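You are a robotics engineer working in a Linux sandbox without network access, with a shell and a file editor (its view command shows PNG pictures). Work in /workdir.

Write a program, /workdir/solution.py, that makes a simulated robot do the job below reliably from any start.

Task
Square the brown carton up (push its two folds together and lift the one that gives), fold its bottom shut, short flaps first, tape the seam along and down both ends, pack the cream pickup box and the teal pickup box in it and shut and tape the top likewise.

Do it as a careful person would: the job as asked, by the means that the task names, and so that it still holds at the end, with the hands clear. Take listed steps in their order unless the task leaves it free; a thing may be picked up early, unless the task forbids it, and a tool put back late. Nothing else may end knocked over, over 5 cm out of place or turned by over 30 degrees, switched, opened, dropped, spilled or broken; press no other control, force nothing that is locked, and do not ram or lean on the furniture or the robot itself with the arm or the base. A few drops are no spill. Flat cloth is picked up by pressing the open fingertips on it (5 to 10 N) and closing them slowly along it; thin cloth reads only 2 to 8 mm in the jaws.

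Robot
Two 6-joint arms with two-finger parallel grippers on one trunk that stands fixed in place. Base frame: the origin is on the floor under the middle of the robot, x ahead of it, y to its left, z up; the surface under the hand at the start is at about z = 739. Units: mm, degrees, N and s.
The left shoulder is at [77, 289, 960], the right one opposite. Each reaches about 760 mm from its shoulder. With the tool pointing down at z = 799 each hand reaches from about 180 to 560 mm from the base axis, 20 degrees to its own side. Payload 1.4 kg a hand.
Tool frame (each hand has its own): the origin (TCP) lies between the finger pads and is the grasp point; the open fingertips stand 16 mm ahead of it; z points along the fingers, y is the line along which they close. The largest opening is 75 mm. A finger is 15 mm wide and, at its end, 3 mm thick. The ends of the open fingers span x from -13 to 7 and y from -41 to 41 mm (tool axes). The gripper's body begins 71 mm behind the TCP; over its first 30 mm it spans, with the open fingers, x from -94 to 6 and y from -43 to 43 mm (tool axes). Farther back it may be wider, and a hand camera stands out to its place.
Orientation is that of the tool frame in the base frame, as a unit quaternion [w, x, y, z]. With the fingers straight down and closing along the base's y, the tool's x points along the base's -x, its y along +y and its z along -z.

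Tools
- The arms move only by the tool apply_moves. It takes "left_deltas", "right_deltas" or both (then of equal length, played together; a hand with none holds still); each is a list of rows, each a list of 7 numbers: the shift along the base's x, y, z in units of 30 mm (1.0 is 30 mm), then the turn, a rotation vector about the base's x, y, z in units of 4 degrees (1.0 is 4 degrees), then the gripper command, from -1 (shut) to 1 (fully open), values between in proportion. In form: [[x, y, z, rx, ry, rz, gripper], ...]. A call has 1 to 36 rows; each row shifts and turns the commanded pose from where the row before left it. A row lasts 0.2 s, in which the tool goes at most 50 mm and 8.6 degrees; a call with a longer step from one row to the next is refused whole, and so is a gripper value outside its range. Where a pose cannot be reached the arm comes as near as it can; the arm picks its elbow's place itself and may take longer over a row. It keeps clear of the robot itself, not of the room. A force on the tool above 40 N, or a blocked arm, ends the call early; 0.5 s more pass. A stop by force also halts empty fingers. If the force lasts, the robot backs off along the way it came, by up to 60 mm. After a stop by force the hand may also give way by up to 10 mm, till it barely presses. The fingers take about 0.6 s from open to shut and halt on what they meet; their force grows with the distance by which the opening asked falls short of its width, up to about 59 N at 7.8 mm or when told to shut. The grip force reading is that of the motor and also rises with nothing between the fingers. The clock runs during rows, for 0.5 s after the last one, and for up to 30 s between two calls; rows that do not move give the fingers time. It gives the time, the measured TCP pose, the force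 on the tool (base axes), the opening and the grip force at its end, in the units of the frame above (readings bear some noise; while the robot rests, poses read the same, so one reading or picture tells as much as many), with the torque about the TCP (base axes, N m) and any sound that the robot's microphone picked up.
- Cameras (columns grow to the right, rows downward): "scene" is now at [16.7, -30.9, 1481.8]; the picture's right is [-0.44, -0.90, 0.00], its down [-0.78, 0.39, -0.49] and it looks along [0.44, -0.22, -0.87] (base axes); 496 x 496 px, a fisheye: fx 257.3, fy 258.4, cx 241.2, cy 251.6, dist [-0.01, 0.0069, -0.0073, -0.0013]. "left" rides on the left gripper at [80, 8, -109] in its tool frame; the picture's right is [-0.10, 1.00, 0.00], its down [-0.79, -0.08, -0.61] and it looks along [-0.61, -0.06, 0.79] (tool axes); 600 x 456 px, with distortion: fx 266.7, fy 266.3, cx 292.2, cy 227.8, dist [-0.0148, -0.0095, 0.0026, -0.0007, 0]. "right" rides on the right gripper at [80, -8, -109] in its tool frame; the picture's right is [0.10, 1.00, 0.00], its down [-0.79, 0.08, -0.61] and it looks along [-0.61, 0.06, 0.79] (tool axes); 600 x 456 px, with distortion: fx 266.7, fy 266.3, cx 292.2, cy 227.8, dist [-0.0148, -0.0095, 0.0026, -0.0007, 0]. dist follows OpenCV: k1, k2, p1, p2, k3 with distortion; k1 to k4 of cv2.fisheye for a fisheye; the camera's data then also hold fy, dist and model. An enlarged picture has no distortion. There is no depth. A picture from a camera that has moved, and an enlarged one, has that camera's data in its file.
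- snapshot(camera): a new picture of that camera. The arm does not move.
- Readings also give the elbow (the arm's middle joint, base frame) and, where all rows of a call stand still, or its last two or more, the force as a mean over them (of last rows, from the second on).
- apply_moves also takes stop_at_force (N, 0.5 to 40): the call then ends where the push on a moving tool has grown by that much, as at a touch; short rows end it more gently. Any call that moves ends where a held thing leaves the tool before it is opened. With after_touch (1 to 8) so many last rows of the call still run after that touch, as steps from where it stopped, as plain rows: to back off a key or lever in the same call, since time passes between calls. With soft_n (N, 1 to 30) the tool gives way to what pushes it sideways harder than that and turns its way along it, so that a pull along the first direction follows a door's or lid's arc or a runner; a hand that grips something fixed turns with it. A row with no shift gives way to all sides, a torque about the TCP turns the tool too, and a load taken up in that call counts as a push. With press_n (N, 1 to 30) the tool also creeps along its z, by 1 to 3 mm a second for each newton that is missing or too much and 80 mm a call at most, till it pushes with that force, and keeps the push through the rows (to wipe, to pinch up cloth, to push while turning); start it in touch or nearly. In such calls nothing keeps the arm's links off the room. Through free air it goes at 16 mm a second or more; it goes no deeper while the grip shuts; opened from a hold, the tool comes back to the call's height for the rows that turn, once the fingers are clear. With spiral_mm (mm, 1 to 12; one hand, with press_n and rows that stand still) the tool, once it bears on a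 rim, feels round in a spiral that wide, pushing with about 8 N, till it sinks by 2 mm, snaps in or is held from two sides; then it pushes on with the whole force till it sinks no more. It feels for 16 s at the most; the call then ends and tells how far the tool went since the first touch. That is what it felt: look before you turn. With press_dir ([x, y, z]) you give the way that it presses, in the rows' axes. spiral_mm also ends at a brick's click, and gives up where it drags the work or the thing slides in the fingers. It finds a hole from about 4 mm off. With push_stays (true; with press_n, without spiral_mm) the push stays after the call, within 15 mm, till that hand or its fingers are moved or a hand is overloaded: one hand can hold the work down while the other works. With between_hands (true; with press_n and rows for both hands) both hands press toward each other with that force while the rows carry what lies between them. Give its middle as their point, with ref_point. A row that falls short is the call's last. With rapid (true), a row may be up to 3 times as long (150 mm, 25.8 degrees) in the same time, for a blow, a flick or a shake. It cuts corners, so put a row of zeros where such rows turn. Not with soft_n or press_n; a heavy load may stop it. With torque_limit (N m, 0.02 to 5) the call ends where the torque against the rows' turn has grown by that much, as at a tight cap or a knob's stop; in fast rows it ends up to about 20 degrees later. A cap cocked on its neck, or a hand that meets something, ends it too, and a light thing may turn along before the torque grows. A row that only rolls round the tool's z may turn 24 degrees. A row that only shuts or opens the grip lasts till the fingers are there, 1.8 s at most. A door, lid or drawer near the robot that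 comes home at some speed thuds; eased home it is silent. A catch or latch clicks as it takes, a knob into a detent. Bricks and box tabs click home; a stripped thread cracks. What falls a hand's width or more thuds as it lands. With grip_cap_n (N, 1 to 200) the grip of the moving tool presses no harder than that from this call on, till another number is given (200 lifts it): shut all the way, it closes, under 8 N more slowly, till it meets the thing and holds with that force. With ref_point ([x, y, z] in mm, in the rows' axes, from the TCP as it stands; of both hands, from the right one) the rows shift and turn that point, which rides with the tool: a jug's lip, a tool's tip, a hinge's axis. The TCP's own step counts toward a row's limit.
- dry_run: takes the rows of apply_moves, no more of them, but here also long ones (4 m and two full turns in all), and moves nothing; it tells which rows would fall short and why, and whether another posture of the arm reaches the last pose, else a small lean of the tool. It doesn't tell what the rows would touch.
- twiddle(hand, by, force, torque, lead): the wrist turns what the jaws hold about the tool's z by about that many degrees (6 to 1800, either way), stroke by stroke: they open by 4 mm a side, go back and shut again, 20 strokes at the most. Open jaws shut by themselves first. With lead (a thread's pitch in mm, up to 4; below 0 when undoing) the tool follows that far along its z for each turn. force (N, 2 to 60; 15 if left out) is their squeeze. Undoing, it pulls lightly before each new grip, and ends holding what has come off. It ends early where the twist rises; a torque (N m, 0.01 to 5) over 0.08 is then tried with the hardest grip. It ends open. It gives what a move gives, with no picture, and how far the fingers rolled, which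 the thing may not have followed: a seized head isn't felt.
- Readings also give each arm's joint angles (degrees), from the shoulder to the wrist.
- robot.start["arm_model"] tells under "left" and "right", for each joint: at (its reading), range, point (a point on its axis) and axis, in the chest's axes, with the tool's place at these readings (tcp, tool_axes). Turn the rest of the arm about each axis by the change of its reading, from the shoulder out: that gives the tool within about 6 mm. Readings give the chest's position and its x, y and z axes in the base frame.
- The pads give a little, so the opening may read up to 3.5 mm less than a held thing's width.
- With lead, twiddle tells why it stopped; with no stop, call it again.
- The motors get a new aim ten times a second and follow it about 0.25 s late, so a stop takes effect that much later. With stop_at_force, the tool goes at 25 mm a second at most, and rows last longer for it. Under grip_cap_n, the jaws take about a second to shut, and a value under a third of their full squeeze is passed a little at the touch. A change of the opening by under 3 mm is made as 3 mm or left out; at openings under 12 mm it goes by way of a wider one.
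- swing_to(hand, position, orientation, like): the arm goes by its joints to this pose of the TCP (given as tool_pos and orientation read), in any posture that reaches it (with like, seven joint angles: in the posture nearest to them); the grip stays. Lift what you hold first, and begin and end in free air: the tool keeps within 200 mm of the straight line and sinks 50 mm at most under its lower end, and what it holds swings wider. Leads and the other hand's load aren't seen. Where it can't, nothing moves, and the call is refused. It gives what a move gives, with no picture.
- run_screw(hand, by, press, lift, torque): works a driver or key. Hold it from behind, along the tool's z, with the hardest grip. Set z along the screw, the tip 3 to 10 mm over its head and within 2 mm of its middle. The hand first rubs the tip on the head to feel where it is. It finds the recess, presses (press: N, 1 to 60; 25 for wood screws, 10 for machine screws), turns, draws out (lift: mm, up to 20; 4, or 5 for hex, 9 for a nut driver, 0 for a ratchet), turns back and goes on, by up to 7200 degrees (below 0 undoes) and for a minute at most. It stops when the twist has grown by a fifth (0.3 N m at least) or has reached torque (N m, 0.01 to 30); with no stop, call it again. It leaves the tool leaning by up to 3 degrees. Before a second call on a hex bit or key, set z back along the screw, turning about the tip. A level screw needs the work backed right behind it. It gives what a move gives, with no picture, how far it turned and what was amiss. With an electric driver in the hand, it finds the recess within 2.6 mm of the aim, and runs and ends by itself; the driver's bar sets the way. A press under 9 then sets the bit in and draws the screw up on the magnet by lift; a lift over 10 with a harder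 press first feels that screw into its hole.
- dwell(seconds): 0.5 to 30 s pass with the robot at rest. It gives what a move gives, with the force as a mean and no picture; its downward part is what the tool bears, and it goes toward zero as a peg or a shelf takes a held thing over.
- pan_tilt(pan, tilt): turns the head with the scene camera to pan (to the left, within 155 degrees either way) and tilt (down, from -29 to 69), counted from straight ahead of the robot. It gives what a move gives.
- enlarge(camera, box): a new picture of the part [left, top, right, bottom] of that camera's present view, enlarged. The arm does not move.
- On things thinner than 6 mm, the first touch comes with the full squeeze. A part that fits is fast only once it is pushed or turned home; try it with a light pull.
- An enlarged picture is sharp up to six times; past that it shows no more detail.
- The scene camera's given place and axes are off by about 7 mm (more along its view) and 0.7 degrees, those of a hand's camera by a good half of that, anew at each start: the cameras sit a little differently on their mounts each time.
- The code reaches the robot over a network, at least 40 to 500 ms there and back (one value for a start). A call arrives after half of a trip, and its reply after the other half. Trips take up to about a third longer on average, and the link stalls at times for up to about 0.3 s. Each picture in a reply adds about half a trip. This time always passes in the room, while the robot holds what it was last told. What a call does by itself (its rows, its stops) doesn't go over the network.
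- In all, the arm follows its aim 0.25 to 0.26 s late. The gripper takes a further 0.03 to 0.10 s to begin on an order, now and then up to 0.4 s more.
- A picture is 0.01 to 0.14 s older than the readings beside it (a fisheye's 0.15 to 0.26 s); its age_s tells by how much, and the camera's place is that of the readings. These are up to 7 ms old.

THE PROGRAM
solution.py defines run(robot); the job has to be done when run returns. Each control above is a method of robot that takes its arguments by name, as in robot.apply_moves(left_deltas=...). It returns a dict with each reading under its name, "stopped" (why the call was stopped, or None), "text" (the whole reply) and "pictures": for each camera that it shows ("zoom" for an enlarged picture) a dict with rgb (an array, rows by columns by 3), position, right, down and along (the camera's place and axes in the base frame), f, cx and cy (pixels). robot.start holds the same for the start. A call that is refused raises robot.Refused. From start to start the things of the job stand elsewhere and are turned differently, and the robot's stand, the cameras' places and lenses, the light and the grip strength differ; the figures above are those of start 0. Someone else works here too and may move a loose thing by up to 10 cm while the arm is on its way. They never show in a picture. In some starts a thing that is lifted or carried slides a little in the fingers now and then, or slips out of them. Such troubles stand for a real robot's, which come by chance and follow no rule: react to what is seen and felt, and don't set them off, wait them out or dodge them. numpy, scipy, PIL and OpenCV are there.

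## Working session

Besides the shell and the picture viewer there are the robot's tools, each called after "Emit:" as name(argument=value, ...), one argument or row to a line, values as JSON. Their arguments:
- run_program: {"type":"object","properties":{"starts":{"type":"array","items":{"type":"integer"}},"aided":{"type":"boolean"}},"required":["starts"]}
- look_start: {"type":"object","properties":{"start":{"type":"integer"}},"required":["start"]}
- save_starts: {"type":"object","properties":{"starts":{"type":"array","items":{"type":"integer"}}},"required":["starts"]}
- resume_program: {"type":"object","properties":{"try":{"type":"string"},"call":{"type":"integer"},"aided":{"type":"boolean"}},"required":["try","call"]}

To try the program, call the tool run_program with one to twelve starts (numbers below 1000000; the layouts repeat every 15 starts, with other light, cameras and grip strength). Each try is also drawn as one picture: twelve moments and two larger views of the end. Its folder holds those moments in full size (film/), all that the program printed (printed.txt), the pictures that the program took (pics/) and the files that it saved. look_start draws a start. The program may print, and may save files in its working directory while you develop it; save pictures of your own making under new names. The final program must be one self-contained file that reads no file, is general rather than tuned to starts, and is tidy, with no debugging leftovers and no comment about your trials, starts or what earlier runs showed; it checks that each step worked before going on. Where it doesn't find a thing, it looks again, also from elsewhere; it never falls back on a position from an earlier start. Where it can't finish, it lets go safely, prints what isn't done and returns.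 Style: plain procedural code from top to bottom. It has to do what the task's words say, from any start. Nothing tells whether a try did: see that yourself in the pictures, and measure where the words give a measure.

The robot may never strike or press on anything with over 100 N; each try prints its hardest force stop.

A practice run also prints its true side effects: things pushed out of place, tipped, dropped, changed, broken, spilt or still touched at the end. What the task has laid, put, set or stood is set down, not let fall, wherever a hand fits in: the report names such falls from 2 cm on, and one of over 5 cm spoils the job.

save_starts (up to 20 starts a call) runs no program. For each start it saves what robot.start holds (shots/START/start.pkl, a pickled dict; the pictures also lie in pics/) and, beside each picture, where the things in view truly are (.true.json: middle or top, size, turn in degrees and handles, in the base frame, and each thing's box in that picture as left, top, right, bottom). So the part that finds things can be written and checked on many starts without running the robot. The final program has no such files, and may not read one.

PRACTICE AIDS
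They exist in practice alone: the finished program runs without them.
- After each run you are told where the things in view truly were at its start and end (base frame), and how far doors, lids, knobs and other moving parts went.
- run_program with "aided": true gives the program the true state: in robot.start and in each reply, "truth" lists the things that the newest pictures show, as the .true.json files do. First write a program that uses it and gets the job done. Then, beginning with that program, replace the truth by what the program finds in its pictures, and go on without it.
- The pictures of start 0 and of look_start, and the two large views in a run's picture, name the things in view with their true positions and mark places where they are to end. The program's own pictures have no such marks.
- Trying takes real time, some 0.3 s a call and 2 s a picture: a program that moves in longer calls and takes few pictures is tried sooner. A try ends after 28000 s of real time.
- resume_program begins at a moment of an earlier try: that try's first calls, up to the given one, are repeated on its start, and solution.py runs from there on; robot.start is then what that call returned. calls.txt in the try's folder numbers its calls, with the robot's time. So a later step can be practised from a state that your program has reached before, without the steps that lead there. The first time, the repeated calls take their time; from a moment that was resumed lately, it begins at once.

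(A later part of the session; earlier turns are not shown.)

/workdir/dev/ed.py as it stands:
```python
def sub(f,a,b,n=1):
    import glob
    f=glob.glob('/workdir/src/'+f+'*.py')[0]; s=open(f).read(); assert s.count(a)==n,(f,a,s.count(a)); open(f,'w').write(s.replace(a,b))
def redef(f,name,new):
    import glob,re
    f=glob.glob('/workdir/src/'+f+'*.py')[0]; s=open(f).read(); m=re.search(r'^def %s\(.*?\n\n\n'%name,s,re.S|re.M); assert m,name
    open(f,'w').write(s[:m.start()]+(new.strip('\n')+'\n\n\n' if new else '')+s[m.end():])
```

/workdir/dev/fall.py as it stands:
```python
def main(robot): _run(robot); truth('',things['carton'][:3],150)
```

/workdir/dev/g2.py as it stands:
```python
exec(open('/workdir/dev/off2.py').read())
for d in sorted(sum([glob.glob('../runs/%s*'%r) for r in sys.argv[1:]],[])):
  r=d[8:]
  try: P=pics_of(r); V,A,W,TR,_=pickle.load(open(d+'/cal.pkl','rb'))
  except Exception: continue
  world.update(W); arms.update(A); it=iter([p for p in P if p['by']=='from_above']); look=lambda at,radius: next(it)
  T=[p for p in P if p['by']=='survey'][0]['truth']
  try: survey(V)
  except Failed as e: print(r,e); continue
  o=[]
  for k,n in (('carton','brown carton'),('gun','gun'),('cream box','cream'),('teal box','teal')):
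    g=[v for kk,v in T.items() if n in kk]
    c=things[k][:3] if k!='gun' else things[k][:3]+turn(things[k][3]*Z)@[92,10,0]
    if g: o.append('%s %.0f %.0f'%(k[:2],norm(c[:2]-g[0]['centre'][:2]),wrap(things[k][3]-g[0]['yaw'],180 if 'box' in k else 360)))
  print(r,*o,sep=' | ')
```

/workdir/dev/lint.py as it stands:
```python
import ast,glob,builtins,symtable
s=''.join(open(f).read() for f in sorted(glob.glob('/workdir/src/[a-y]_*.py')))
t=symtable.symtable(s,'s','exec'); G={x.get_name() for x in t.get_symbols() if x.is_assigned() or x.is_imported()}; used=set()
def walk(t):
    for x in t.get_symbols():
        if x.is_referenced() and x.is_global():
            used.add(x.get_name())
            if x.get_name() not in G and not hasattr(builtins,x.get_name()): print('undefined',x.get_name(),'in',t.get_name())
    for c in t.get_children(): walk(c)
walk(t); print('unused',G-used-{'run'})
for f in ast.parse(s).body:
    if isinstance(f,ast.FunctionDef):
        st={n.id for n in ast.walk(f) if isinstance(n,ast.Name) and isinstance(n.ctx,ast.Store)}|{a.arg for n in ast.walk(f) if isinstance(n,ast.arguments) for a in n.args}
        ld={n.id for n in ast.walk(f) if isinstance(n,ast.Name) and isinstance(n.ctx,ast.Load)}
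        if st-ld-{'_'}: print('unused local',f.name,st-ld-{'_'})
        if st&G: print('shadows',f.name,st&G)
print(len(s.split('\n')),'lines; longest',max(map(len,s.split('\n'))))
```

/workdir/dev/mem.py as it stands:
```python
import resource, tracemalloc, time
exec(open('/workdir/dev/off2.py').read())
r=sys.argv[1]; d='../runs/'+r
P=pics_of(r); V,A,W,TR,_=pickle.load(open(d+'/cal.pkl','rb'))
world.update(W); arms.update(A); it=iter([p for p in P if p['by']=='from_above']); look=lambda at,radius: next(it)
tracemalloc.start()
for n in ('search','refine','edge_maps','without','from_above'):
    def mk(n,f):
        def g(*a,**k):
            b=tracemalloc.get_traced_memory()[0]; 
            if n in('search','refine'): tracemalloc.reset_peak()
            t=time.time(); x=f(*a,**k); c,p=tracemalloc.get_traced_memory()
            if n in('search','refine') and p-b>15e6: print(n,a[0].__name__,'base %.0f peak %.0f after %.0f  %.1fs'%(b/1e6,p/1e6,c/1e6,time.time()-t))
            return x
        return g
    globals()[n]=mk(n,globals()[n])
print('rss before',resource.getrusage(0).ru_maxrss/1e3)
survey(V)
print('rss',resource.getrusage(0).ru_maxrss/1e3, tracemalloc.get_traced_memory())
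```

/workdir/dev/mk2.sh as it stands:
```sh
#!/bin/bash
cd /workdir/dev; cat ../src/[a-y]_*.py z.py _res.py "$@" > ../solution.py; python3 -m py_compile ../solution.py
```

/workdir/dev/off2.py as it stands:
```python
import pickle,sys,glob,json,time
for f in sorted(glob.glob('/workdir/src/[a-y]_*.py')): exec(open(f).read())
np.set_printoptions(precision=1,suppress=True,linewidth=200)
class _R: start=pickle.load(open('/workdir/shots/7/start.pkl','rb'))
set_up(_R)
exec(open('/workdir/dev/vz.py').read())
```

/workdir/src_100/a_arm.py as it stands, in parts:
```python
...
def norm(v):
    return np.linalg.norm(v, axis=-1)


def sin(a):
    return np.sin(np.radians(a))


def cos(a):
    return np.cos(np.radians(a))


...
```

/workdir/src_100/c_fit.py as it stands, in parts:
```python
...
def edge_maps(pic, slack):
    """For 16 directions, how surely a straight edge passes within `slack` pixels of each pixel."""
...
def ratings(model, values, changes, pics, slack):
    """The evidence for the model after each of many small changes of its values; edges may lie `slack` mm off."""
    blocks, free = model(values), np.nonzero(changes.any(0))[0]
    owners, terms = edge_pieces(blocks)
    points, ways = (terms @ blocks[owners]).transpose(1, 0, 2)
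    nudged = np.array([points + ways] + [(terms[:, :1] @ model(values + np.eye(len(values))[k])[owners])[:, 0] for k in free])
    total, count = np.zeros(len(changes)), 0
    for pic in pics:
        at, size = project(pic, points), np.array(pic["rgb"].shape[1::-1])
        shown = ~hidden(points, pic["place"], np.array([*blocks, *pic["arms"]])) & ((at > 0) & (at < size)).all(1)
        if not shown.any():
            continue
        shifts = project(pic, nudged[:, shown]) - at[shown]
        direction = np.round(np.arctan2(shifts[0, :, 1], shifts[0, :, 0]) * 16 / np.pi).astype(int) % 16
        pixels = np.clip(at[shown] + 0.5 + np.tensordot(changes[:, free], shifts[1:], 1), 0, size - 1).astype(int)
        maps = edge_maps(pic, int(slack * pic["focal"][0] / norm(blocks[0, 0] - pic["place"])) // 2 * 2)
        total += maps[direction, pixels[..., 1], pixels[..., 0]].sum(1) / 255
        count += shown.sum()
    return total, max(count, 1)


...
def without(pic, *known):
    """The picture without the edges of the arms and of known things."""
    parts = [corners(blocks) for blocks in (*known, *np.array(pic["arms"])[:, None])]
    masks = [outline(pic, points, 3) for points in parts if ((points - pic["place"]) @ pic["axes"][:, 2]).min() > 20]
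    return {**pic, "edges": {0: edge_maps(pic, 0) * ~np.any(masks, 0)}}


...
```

```bash
cd /workdir; cat src/d_see.py
```

```text
# ---------------------------------------------------------------- the things

TABLE = 739                                        # roughly; it is measured in the survey
LENGTH, WIDTH, BOARD, FLAP = 200, 140, 3.5, 71     # the carton, measured inside
LONG_HINGE, SHORT_HINGE, LEG = 45.5, 41.5, 116.5   # from the middle of the walls to the hinges and to the long flaps' edges
BOXES, BOX_WEIGHT, PACKING_TILT = ("cream box", "teal box"), 1.2, 12
PLAIN = {"carton": 0.32, "gun": 0.42, "cream box": 0.5, "teal box": 0.5}    # the share of its edges that shows in plain view


def carton_blocks(middle, axes, corner, flaps):
    """The carton's walls and flaps. The flaps' angles run short, short, long, long, first at the upper end."""
    blocks, sides = [], (heading(corner), X)
    for i, (kind, sign) in enumerate(itertools.product((0, 1), (1, -1))):
        along, hinge, span = sides[kind], (SHORT_HINGE, LONG_HINGE)[kind], (WIDTH, LENGTH)[kind]
        out = np.cross(along, Z) * sign * (1, -1)[kind]
        wall = sides[1 - kind] * sign * (LENGTH, WIDTH)[kind] / 2 + out * BOARD / 2
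        blocks.append([wall, along * span / 2, Z * hinge, out * BOARD / 2])
        for up, angle in ((Z, flaps[i]), (-Z, flaps[4 + i])):
            way, face = up * cos(angle) - out * sin(angle), out * cos(angle) + up * sin(angle)
            blocks.append([wall + up * hinge + way * FLAP / 2, along * (span / 2 - 3), way * FLAP / 2, face * BOARD / 2])
    return placed(np.array(blocks), middle, axes)


def lying_carton(values):
    """x, y, z: the table under the middle of the lower wall; yaw; the walls' angle."""
    axes = turn(values[3] * Z) @ turn(90 * X)
    middle = values[:3] + axes @ (Y * BOARD + heading(values[4]) * WIDTH / 2)
    return carton_blocks(middle, axes, values[4], open_flaps())


def open_flaps():
    """The flaps' angles before the end that is next has been folded."""
    return np.repeat([0, 90 * world["taped ends"]], 4)


def standing_carton(values):
    """x, y, z: the middle of the walls; yaw; the walls' angle; the eight flaps' angles."""
    return carton_blocks(values[:3], turn(values[3] * Z), values[4], values[5:])


def pickup_box(values):
    """x, y, z: under its middle; yaw; length, width, height."""
    return block(values[:3] + Z * values[6] / 2, turn(values[3] * Z), values[4:])[None]


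def leaflet(values):
    """x, y, z: the middle of its front's lower edge; yaw; how far it leans back."""
    axes = turn(values[3] * Z) @ turn(values[4] * Y)
    return block(values[:3] + axes[:, 2] * 152, axes, (1, 423, 304))[None]


def ring(middle, radius, count):
    return [block(middle + radius * heading(a), turn(a * Z), (0.4, 6.3 * radius / count, 0.4)) for a in np.arange(count) * 360 / count]


def bars(points):
    return [block((a + b) / 2, turn(azimuth(b - a) * Z), (norm(b - a), 0.4, 0.4)) for a, b in zip(points, points[1:])]


# The gun's frame lies in the middle of its handle: x toward the roller, y toward the roll, z up as it lies on its side.
ROLLER, HUB, GUN_HEIGHT, GUN_WEIGHT, GUN_MASS_AT = np.array([233, -33, 0]), np.array([127, 27, 0]), 29, 5.1, np.array([100, 15, -3])
HANDLE = block([1.5, 0, 0], np.eye(3), (129, 22, 30))
PLATE = bars(np.array([[x, y, -GUN_HEIGHT] for x, y in ((53, 39), (157, 39), (239, -31), (232, -40), (183, -28), (53, -16), (53, 39))]))
RIM, LOWER_RIM = ring(HUB + 25 * Z, 53.5, 16), ring(HUB - 25 * Z, 53.5, 16)
# What shows of it in each way that it can rest, by its turn about x. At -90 it stands on its roll and handle, at 270 on its roll and roller.
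GUN = {-90: np.array([HANDLE, *PLATE[3:], *RIM[8:]]),
       0: np.array([HANDLE, *RIM, *ring(HUB + 25 * Z, 37, 12), *ring(ROLLER + 24 * Z, 11, 8)]),
       90: np.array([HANDLE, *RIM[:9], *LOWER_RIM[:9], *PLATE[:2]]),
       180: np.array([HANDLE, *PLATE, *LOWER_RIM[1:8]]),
       270: np.array([HANDLE, *PLATE[3:], *RIM[6:14], *LOWER_RIM[5:8]])}
GUN_HULL = corners(np.vstack(list(GUN.values())))


def placed(blocks, middle, axes):
    return blocks @ axes.T + np.outer([1, 0, 0, 0], middle)


def gun_frame(values):
    slope = np.interp(values[4], [-90, 0, 90, 180, 255], [21, 0, 6.5, 4, -50])
    axes = turn(values[3] * Z) @ turn(-slope * Y) @ turn(values[4] * X)
    return values[:3] - Z * (GUN_HULL @ axes[2]).min(), axes


def lying_gun(values):
    """x, y, z: the table under the middle of its handle; yaw; how far it is rolled about its handle."""
    return placed(GUN[values[4]], *gun_frame(values))


def swung(values, angle):
    """The gun's values after a turn about its roll."""
    to_hub = gun_frame(values)[1] @ HUB
    return np.r_[values[:3] + to_hub - turn(angle * Z) @ to_hub, wrap(values[3] + angle), values[4]]


def arm_blocks():
    """Rough blocks round the arms, for telling what they hide."""
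    blocks = []
    for hand in HANDS:
        p, axes = where(hand)
        parts = [block([-44, 0, -86], np.eye(3), (100, 90, 36)), block([-44, 0, -150], np.eye(3), (64, 64, 100))]
        parts += [block([x, side * (gap(hand) + y) / 2, z], np.eye(3), (length, y, 42))
                  for side in (-1, 1) for x, y, z, length in ((-14, 12, -5, 42), (-35, 26, -47, 76))]
        blocks += list(placed(np.array(parts), p, axes))
        joints = forward(hand, inverse(hand, p, axes)[0])[2]
        blocks += [block((a + b) / 2, frame(b - a, unit([1, 2, 3])), (70, 70, norm(b - a) + 50)) for a, b in zip(joints[1:3], joints[2:4])]
    return blocks


# ---------------------------------------------------------------- finding them

def on_table(place):
    """The point of the table's top under a place."""
    return np.array([place[0], place[1], world["table"] @ [place[0], place[1], 1]])


def colours(pic, points):
    return np.log(sample(pic["rgb"], project(pic, points)) + 15.0)


def slit_darkness(values, pic):
    """How dark the picture is where the slits between the flat carton's upper flaps should lie."""
    along, across = heading(values[3]), heading(values[3] + 90)
    slits = [sheet(values[:3] + along * 30 + across * side * 52 + Z * 10, along, across * side * 3, 21, 19) for side in (-1, 1)]
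    return min(0.25, *(np.median(profile) - profile.min() for profile in (colours(pic, slit).mean((0, 2)) for slit in slits)))


def redness(values, pic):
    """How red the picture is where the gun's handle and its hub should show."""
    (place, axes), across = gun_frame(values), heading(values[3] + 90)
    patches = [sheet(middle - axes[:, 0] * half - across * 8, axes[:, 0] * half / 8, across * 4, 17, 5)
               for middle, half in ((place + Z * 5, 56), (place + axes @ (HUB + 22 * Y) + Z * 25, 18))]
    return min(0.7, colours(pic, np.vstack(patches)).mean((0, 1)) @ [1, -1, 0])


def box_colour(values, pic):
    along, across = heading(values[3]), heading(values[3] + 90)
    top = np.median(colours(pic, sheet(values[:3] - along * 42 - across * 15 + Z * values[6], along * 3, across * 3, 29, 11)), (0, 1))
    round_it = np.median(colours(pic, values[:3] + np.array([[85 * heading(a) for a in range(0, 360, 5)]])), (0, 1))
    red, _, blue = top - round_it
    return "teal box" if blue - red > 0.55 and red < 0 else "cream box" if blue > 0.12 and red > -0.05 else None


def box_likeness(values, pic):
    return 1 if box_colour(values, pic) else 0.6


# Per thing, how well the colours bear out a fit to its edges.
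MERIT = {"carton": lambda values, pic: 1, "gun": redness, **dict.fromkeys(BOXES, box_likeness)}


def find_boxes(pic, level):
    for _ in range(8):
        box = search(pickup_box, np.array([440, -170, level, 0, 96, 52, 34.5]), 260, range(-90, 90, 6), [pic], 5)
        box, share = refine(pickup_box, box, [4, 4, 0, 3, 2, 1, 1], [pic], (5, 2, 0))
        if share > 0.35 and box_colour(box, pic):
            things.setdefault(box_colour(box, pic), box)
        if all(name in things for name in BOXES):
            return
        pic = without(pic, pickup_box(box))
    raise Failed("the two pickup boxes were not found")


def left_edge(pic, gun):
    """A point on the table's edge to the left of the gun, where a wall may stand, and the way out across it."""
    lines, first = [], np.array([430, max(480, corners(lying_gun(gun))[:, 1].max()), gun[2]])
    for slant in range(-14, 15):
        along, out = heading(slant), heading(slant + 90)
        shades = colours(pic, sheet(first - along * 150, out * 2, along * 5, 125, 60))
        steps = np.percentile(norm(shades[:, 4:] - shades[:, :-4]), 40, axis=0)
        lines += [(min(step, 0.4) + step / 50 - i / 1000, first + out * (2 * i + 4), out) for i, step in enumerate(steps) if step > 0.2]
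    return max(lines, key=lambda line: line[0], default=(0, Y * 730, Y))[1:]


def survey(views):
    """Finds the leaflet, the flat carton, the tape gun and the two boxes, and from them the table's top."""
    things.clear()
    stand = search(leaflet, np.array([620, 50, TABLE, 0, 30]), 220, range(-24, 25, 4), [from_above([850, 50, TABLE], 520)], 8)
    stand = things["leaflet"] = refine(leaflet, stand, [10, 10, 10, 3, 2], views[:2] + views[12:18])[0]
    pic = without(from_above([420, 60, TABLE], 400), leaflet(stand))
    flat = search(lying_carton, np.array([400, 100, TABLE, 0, 2]), 240, range(-180, 180, 4), [pic], 8, slit_darkness)
    flat = refine(lying_carton, flat, [6, 6, 6, 3, 0], [pic])[0]
    flat = things["carton"] = refine(lying_carton, flat, [6, 5, 8, 2, 0], views)[0]
    pic = without(from_above([420, 400, flat[2]], 360), leaflet(stand), lying_carton(flat))
    gun = search(lying_gun, np.array([380, 430, flat[2], 0, 0]), 240, range(-180, 180, 4), [pic], 8, redness)
    things["gun"], share = refine(lying_gun, gun, [6, 6, 0, 3, 0], [pic])
    if share < 0.35:
        raise Failed("the tape gun was not found")
    world["wall"] = left_edge(pic, things["gun"])
    find_boxes(without(from_above([440, -170, flat[2]], 340), leaflet(stand), lying_carton(flat)), flat[2])
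    for name, model, sizes in [("gun", lying_gun, [0])] + [(name, pickup_box, [1, 1, 0.5]) for name in BOXES]:
        closer, share = refine(model, things[name], [3, 3, 4, 1, *sizes], views, (5, 2, 0))
        if share > 0.3:
            things[name] = closer
    feet = np.array([values[:3] for values in things.values() if abs(values[2] - flat[2]) < 9])
    world["table"] = np.linalg.lstsq(np.r_[feet * [1, 1, 0] + Z, [120 * X, 120 * Y]], np.r_[feet[:, 2], 0, 0], rcond=None)[0]
    for values in things.values():
        values[:3] = on_table(values)
    world["gun's place"] = things["gun"]
    world["middle"] = np.clip(stand[0] + stand[1] * np.tan(np.radians(stand[3])) - 190, 350, 410)


def sight(model, values, spread, hand=None, known=()):
    """Fits a model to a new picture, both where it is expected and wherever near by it may have been moved to."""
    points = corners(model(values))
    middle = points.mean(0)
    pic = from_above(middle, norm(points - middle).max() + 90, hand)
    stayed, share = refine(model, values, spread, [pic])
    moved = search(model, stayed, 130, values[3] + np.arange(-45, 46, 5), [without(pic, *known)])
    if norm(moved[:2] - stayed[:2]) > 6 or abs(moved[3] - stayed[3]) > 4:
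        moved, better = refine(model, np.r_[moved[:4], values[4:]], spread, [pic])
        if better > 1.15 * share:
            return moved, better, pic
    return stayed, share, pic


def seek(name, model, values, spread, hand=None):
    """Sights a thing where it is expected. If it is not plainly there, searches the table for it; if it has fallen, any side up."""
    known = [pickup_box(things[box]) for box in BOXES if box != name and name in BOXES]
    if name == "gun" and len(things["carton"]) > 5:
        known = [standing_carton(things["carton"])]
    near = sight(model, values, spread, hand, known)
    if near[1] > PLAIN[name] and name not in fallen:
        return near
    middle = on_table([400, np.clip(values[1], -150, 300)])
    pic = without(from_above(middle, 440), leaflet(things["leaflet"]), *known)
    fits, shapes, merit = [near], [values[4:]], MERIT[name]
    if name in fallen:
        shapes = GUN if name == "gun" else [values[4:], values[[4, 6, 5]]]
    for shape in shapes:
        yaws = values[3] + np.arange(-90, 270 if name == "gun" else 90, 6)
        guess = search(model, np.r_[middle[:2], values[2:4], shape], 330, yaws, [pic], 7, merit)
        if hand or norm((guess - near[0])[:7]) > 12:
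            fits.append(sight(model, guess, spread, None, known))
    return max(fits, key=lambda fit: fit[1] * merit(fit[0], fit[2]))


def measure(name, model, spread, hand=None):
    """Brings a thing's values up to date. If it is not seen, or might be the other box, the free hands make way and the head looks again."""
    for tries in range(4):
        values, share, pic = seek(name, model, things[name], spread, hand)
        in_doubt = name in BOXES and (name in fallen or norm((values - things[name])[:2]) > 15)
        if share > (0.8 - tries / 15) * PLAIN[name] and (tries or not in_doubt):
            seen = BOXES[box_colour(values, pic) == BOXES[1]] if in_doubt else name
            things[seen] = values
            fallen.discard(seen)
            if seen == name:
                return values
        park(*[h for h in HANDS if not arms[h]["goal"][3].any() and not arms[h]["holds"]])
        hand = None
    raise Failed("the %s was lost from sight" % name)


def recognise(options):
    """Measures the carton as that one of several (model, values) which a new picture bears out best. Returns its index."""
    park(*HANDS)
    pic = from_above(on_table(things["carton"]) + Z * 70, 330)
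    fits = []
    for model, values in options:
        found = search(model, values, 160, values[3] + np.arange(-36, 37, 6), [pic])
        fits.append(refine(model, found, ([6, 6, 0, 3, 6] + [6] * 8)[:len(values)], [pic]))
    best = int(np.argmax([share for _, share in fits]))
    things["carton"] = fits[best][0]
    measure("carton", options[best][0], ([3, 3, 0, 1, 2] + [4] * 8)[:len(things["carton"])])
    return best


def check_carton(model):
    """Looks whether the hands still stand as they should to the carton that they are about to touch."""
    before, hands = things["carton"], where("right")[0]
    now = measure("carton", model, ([3, 3, 0, 1, 1] + [1] * 8)[:len(before)])
    if norm(now[:4] - before[:4]) + norm(where("right")[0] - hands) > 8:
        raise Disturbed("the carton has moved")
```

```bash
cd /workdir/dev; python3 - <<'EOF'
from ed import *
redef("c","edge_maps",'''def edge_maps(pic):
    """For 16 directions, how surely a straight edge passes through each pixel."""
    if "edges" not in pic:
        mix = np.array([[0.33, 0.33, 0.33], [1.5, -1.5, 0], [0, 1.2, -1.2]], np.float32)
        colour = cv2.GaussianBlur(np.log(pic["rgb"].astype(np.float32) + 15) @ mix.T, (0, 0), 0.8)
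        dx, dy = (cv2.Sobel(colour, -1, i, 1 - i, scale=1 / 8) for i in (1, 0))
        y, x = np.mgrid[-8:9, -8:9]
        pic["edges"] = np.zeros((16, *colour.shape[:2]), np.uint8)
        for k, a in enumerate(np.arange(16) * 11.25):
            c, s = float(cos(a)), float(sin(a))
            line = np.maximum(0, 1 - abs(y * c - x * s)) * (np.hypot(x, y) < 8.5)
            strength = norm(cv2.filter2D(dy * c - dx * s, -1, line / line.sum()))
            clutter = cv2.blur(norm(dx * c + dy * s), (5, 5))
            pic["edges"][k, 2:-2, 2:-2] = 255 * (strength / (cv2.dilate(strength, np.ones((3, 3))) + 0.004 + 0.5 * clutter))[2:-2, 2:-2] ** 3
    return pic["edges"]
''')
sub("c",'''        maps = edge_maps(pic, int(slack * pic["focal"][0] / norm(blocks[0, 0] - pic["place"])) // 2 * 2)
''','''        window = (int(slack * pic["focal"][0] / norm(blocks[0, 0] - pic["place"])) | 1,) * 2
        maps = np.array([cv2.blur(cv2.dilate(edges, np.ones(window)), window) for edges in edge_maps(pic)])
''')
sub("c",'''"edges": {0: edge_maps(pic, 0) * ~np.any(masks, 0)}}''','''"edges": edge_maps(pic) * ~np.any(masks, 0)}''')
EOF
grep -n "edge_maps\|\"edges\"" ../src/*.py | cut -c1-140; grep -n "edges" z.py off2.py | cut -c1-200; python3 lint.py | tail -1; time python3 mem.py 102_start30 | tail -20; python3 g2.py 102_start3
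```

```text
../src/c_fit.py:28:def edge_maps(pic):
../src/c_fit.py:30:    if "edges" not in pic:
../src/c_fit.py:35:        pic["edges"] = np.zeros((16, *colour.shape[:2]), np.uint8)
../src/c_fit.py:41:            pic["edges"][k, 2:-2, 2:-2] = 255 * (strength / (cv2.dilate(strength, np.ones((3, 3))) + 0.004 + 0.5 * clutte
../src/c_fit.py:42:    return pic["edges"]
../src/c_fit.py:61:        maps = np.array([cv2.blur(cv2.dilate(edges, np.ones(window)), window) for edges in edge_maps(pic)])
../src/c_fit.py:105:    return {**pic, "edges": edge_maps(pic) * ~np.any(masks, 0)}
z.py:70:        for p in PICS: p.pop('edges',0)
1944 lines; longest 166
rss before 198.172
search leaflet base 1 peak 35 after 6  1.0s
refine leaflet base 0 peak 60 after 34  5.6s
search lying_carton base 40 peak 66 after 40  6.5s
refine lying_carton base 40 peak 128 after 102  11.9s
search lying_gun base 102 peak 121 after 102  3.8s
search pickup_box base 107 peak 124 after 107  0.5s
search pickup_box base 107 peak 124 after 107  0.5s
refine lying_gun base 102 peak 118 after 102  1.8s
rss 351.408 (95575146, 115253165)
102_start30 | ca 12 -0 | gu 9 0 | cr 9 -0 | te 10 0
102_start32 | ca 15 0 | gu 10 -2 | cr 12 -0 | te 13 -0
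102_start37 | gu 12 0 | cr 10 0 | te 10 -1
real	0m38.198s
user	0m54.992s
sys	0m0.248s
```

```bash
cd /workdir/dev; echo "" > _res.py; ./mk2.sh fall.py; rm -rf ../src_102; cp -r ../src ../src_102
```

```text
(no output)
```

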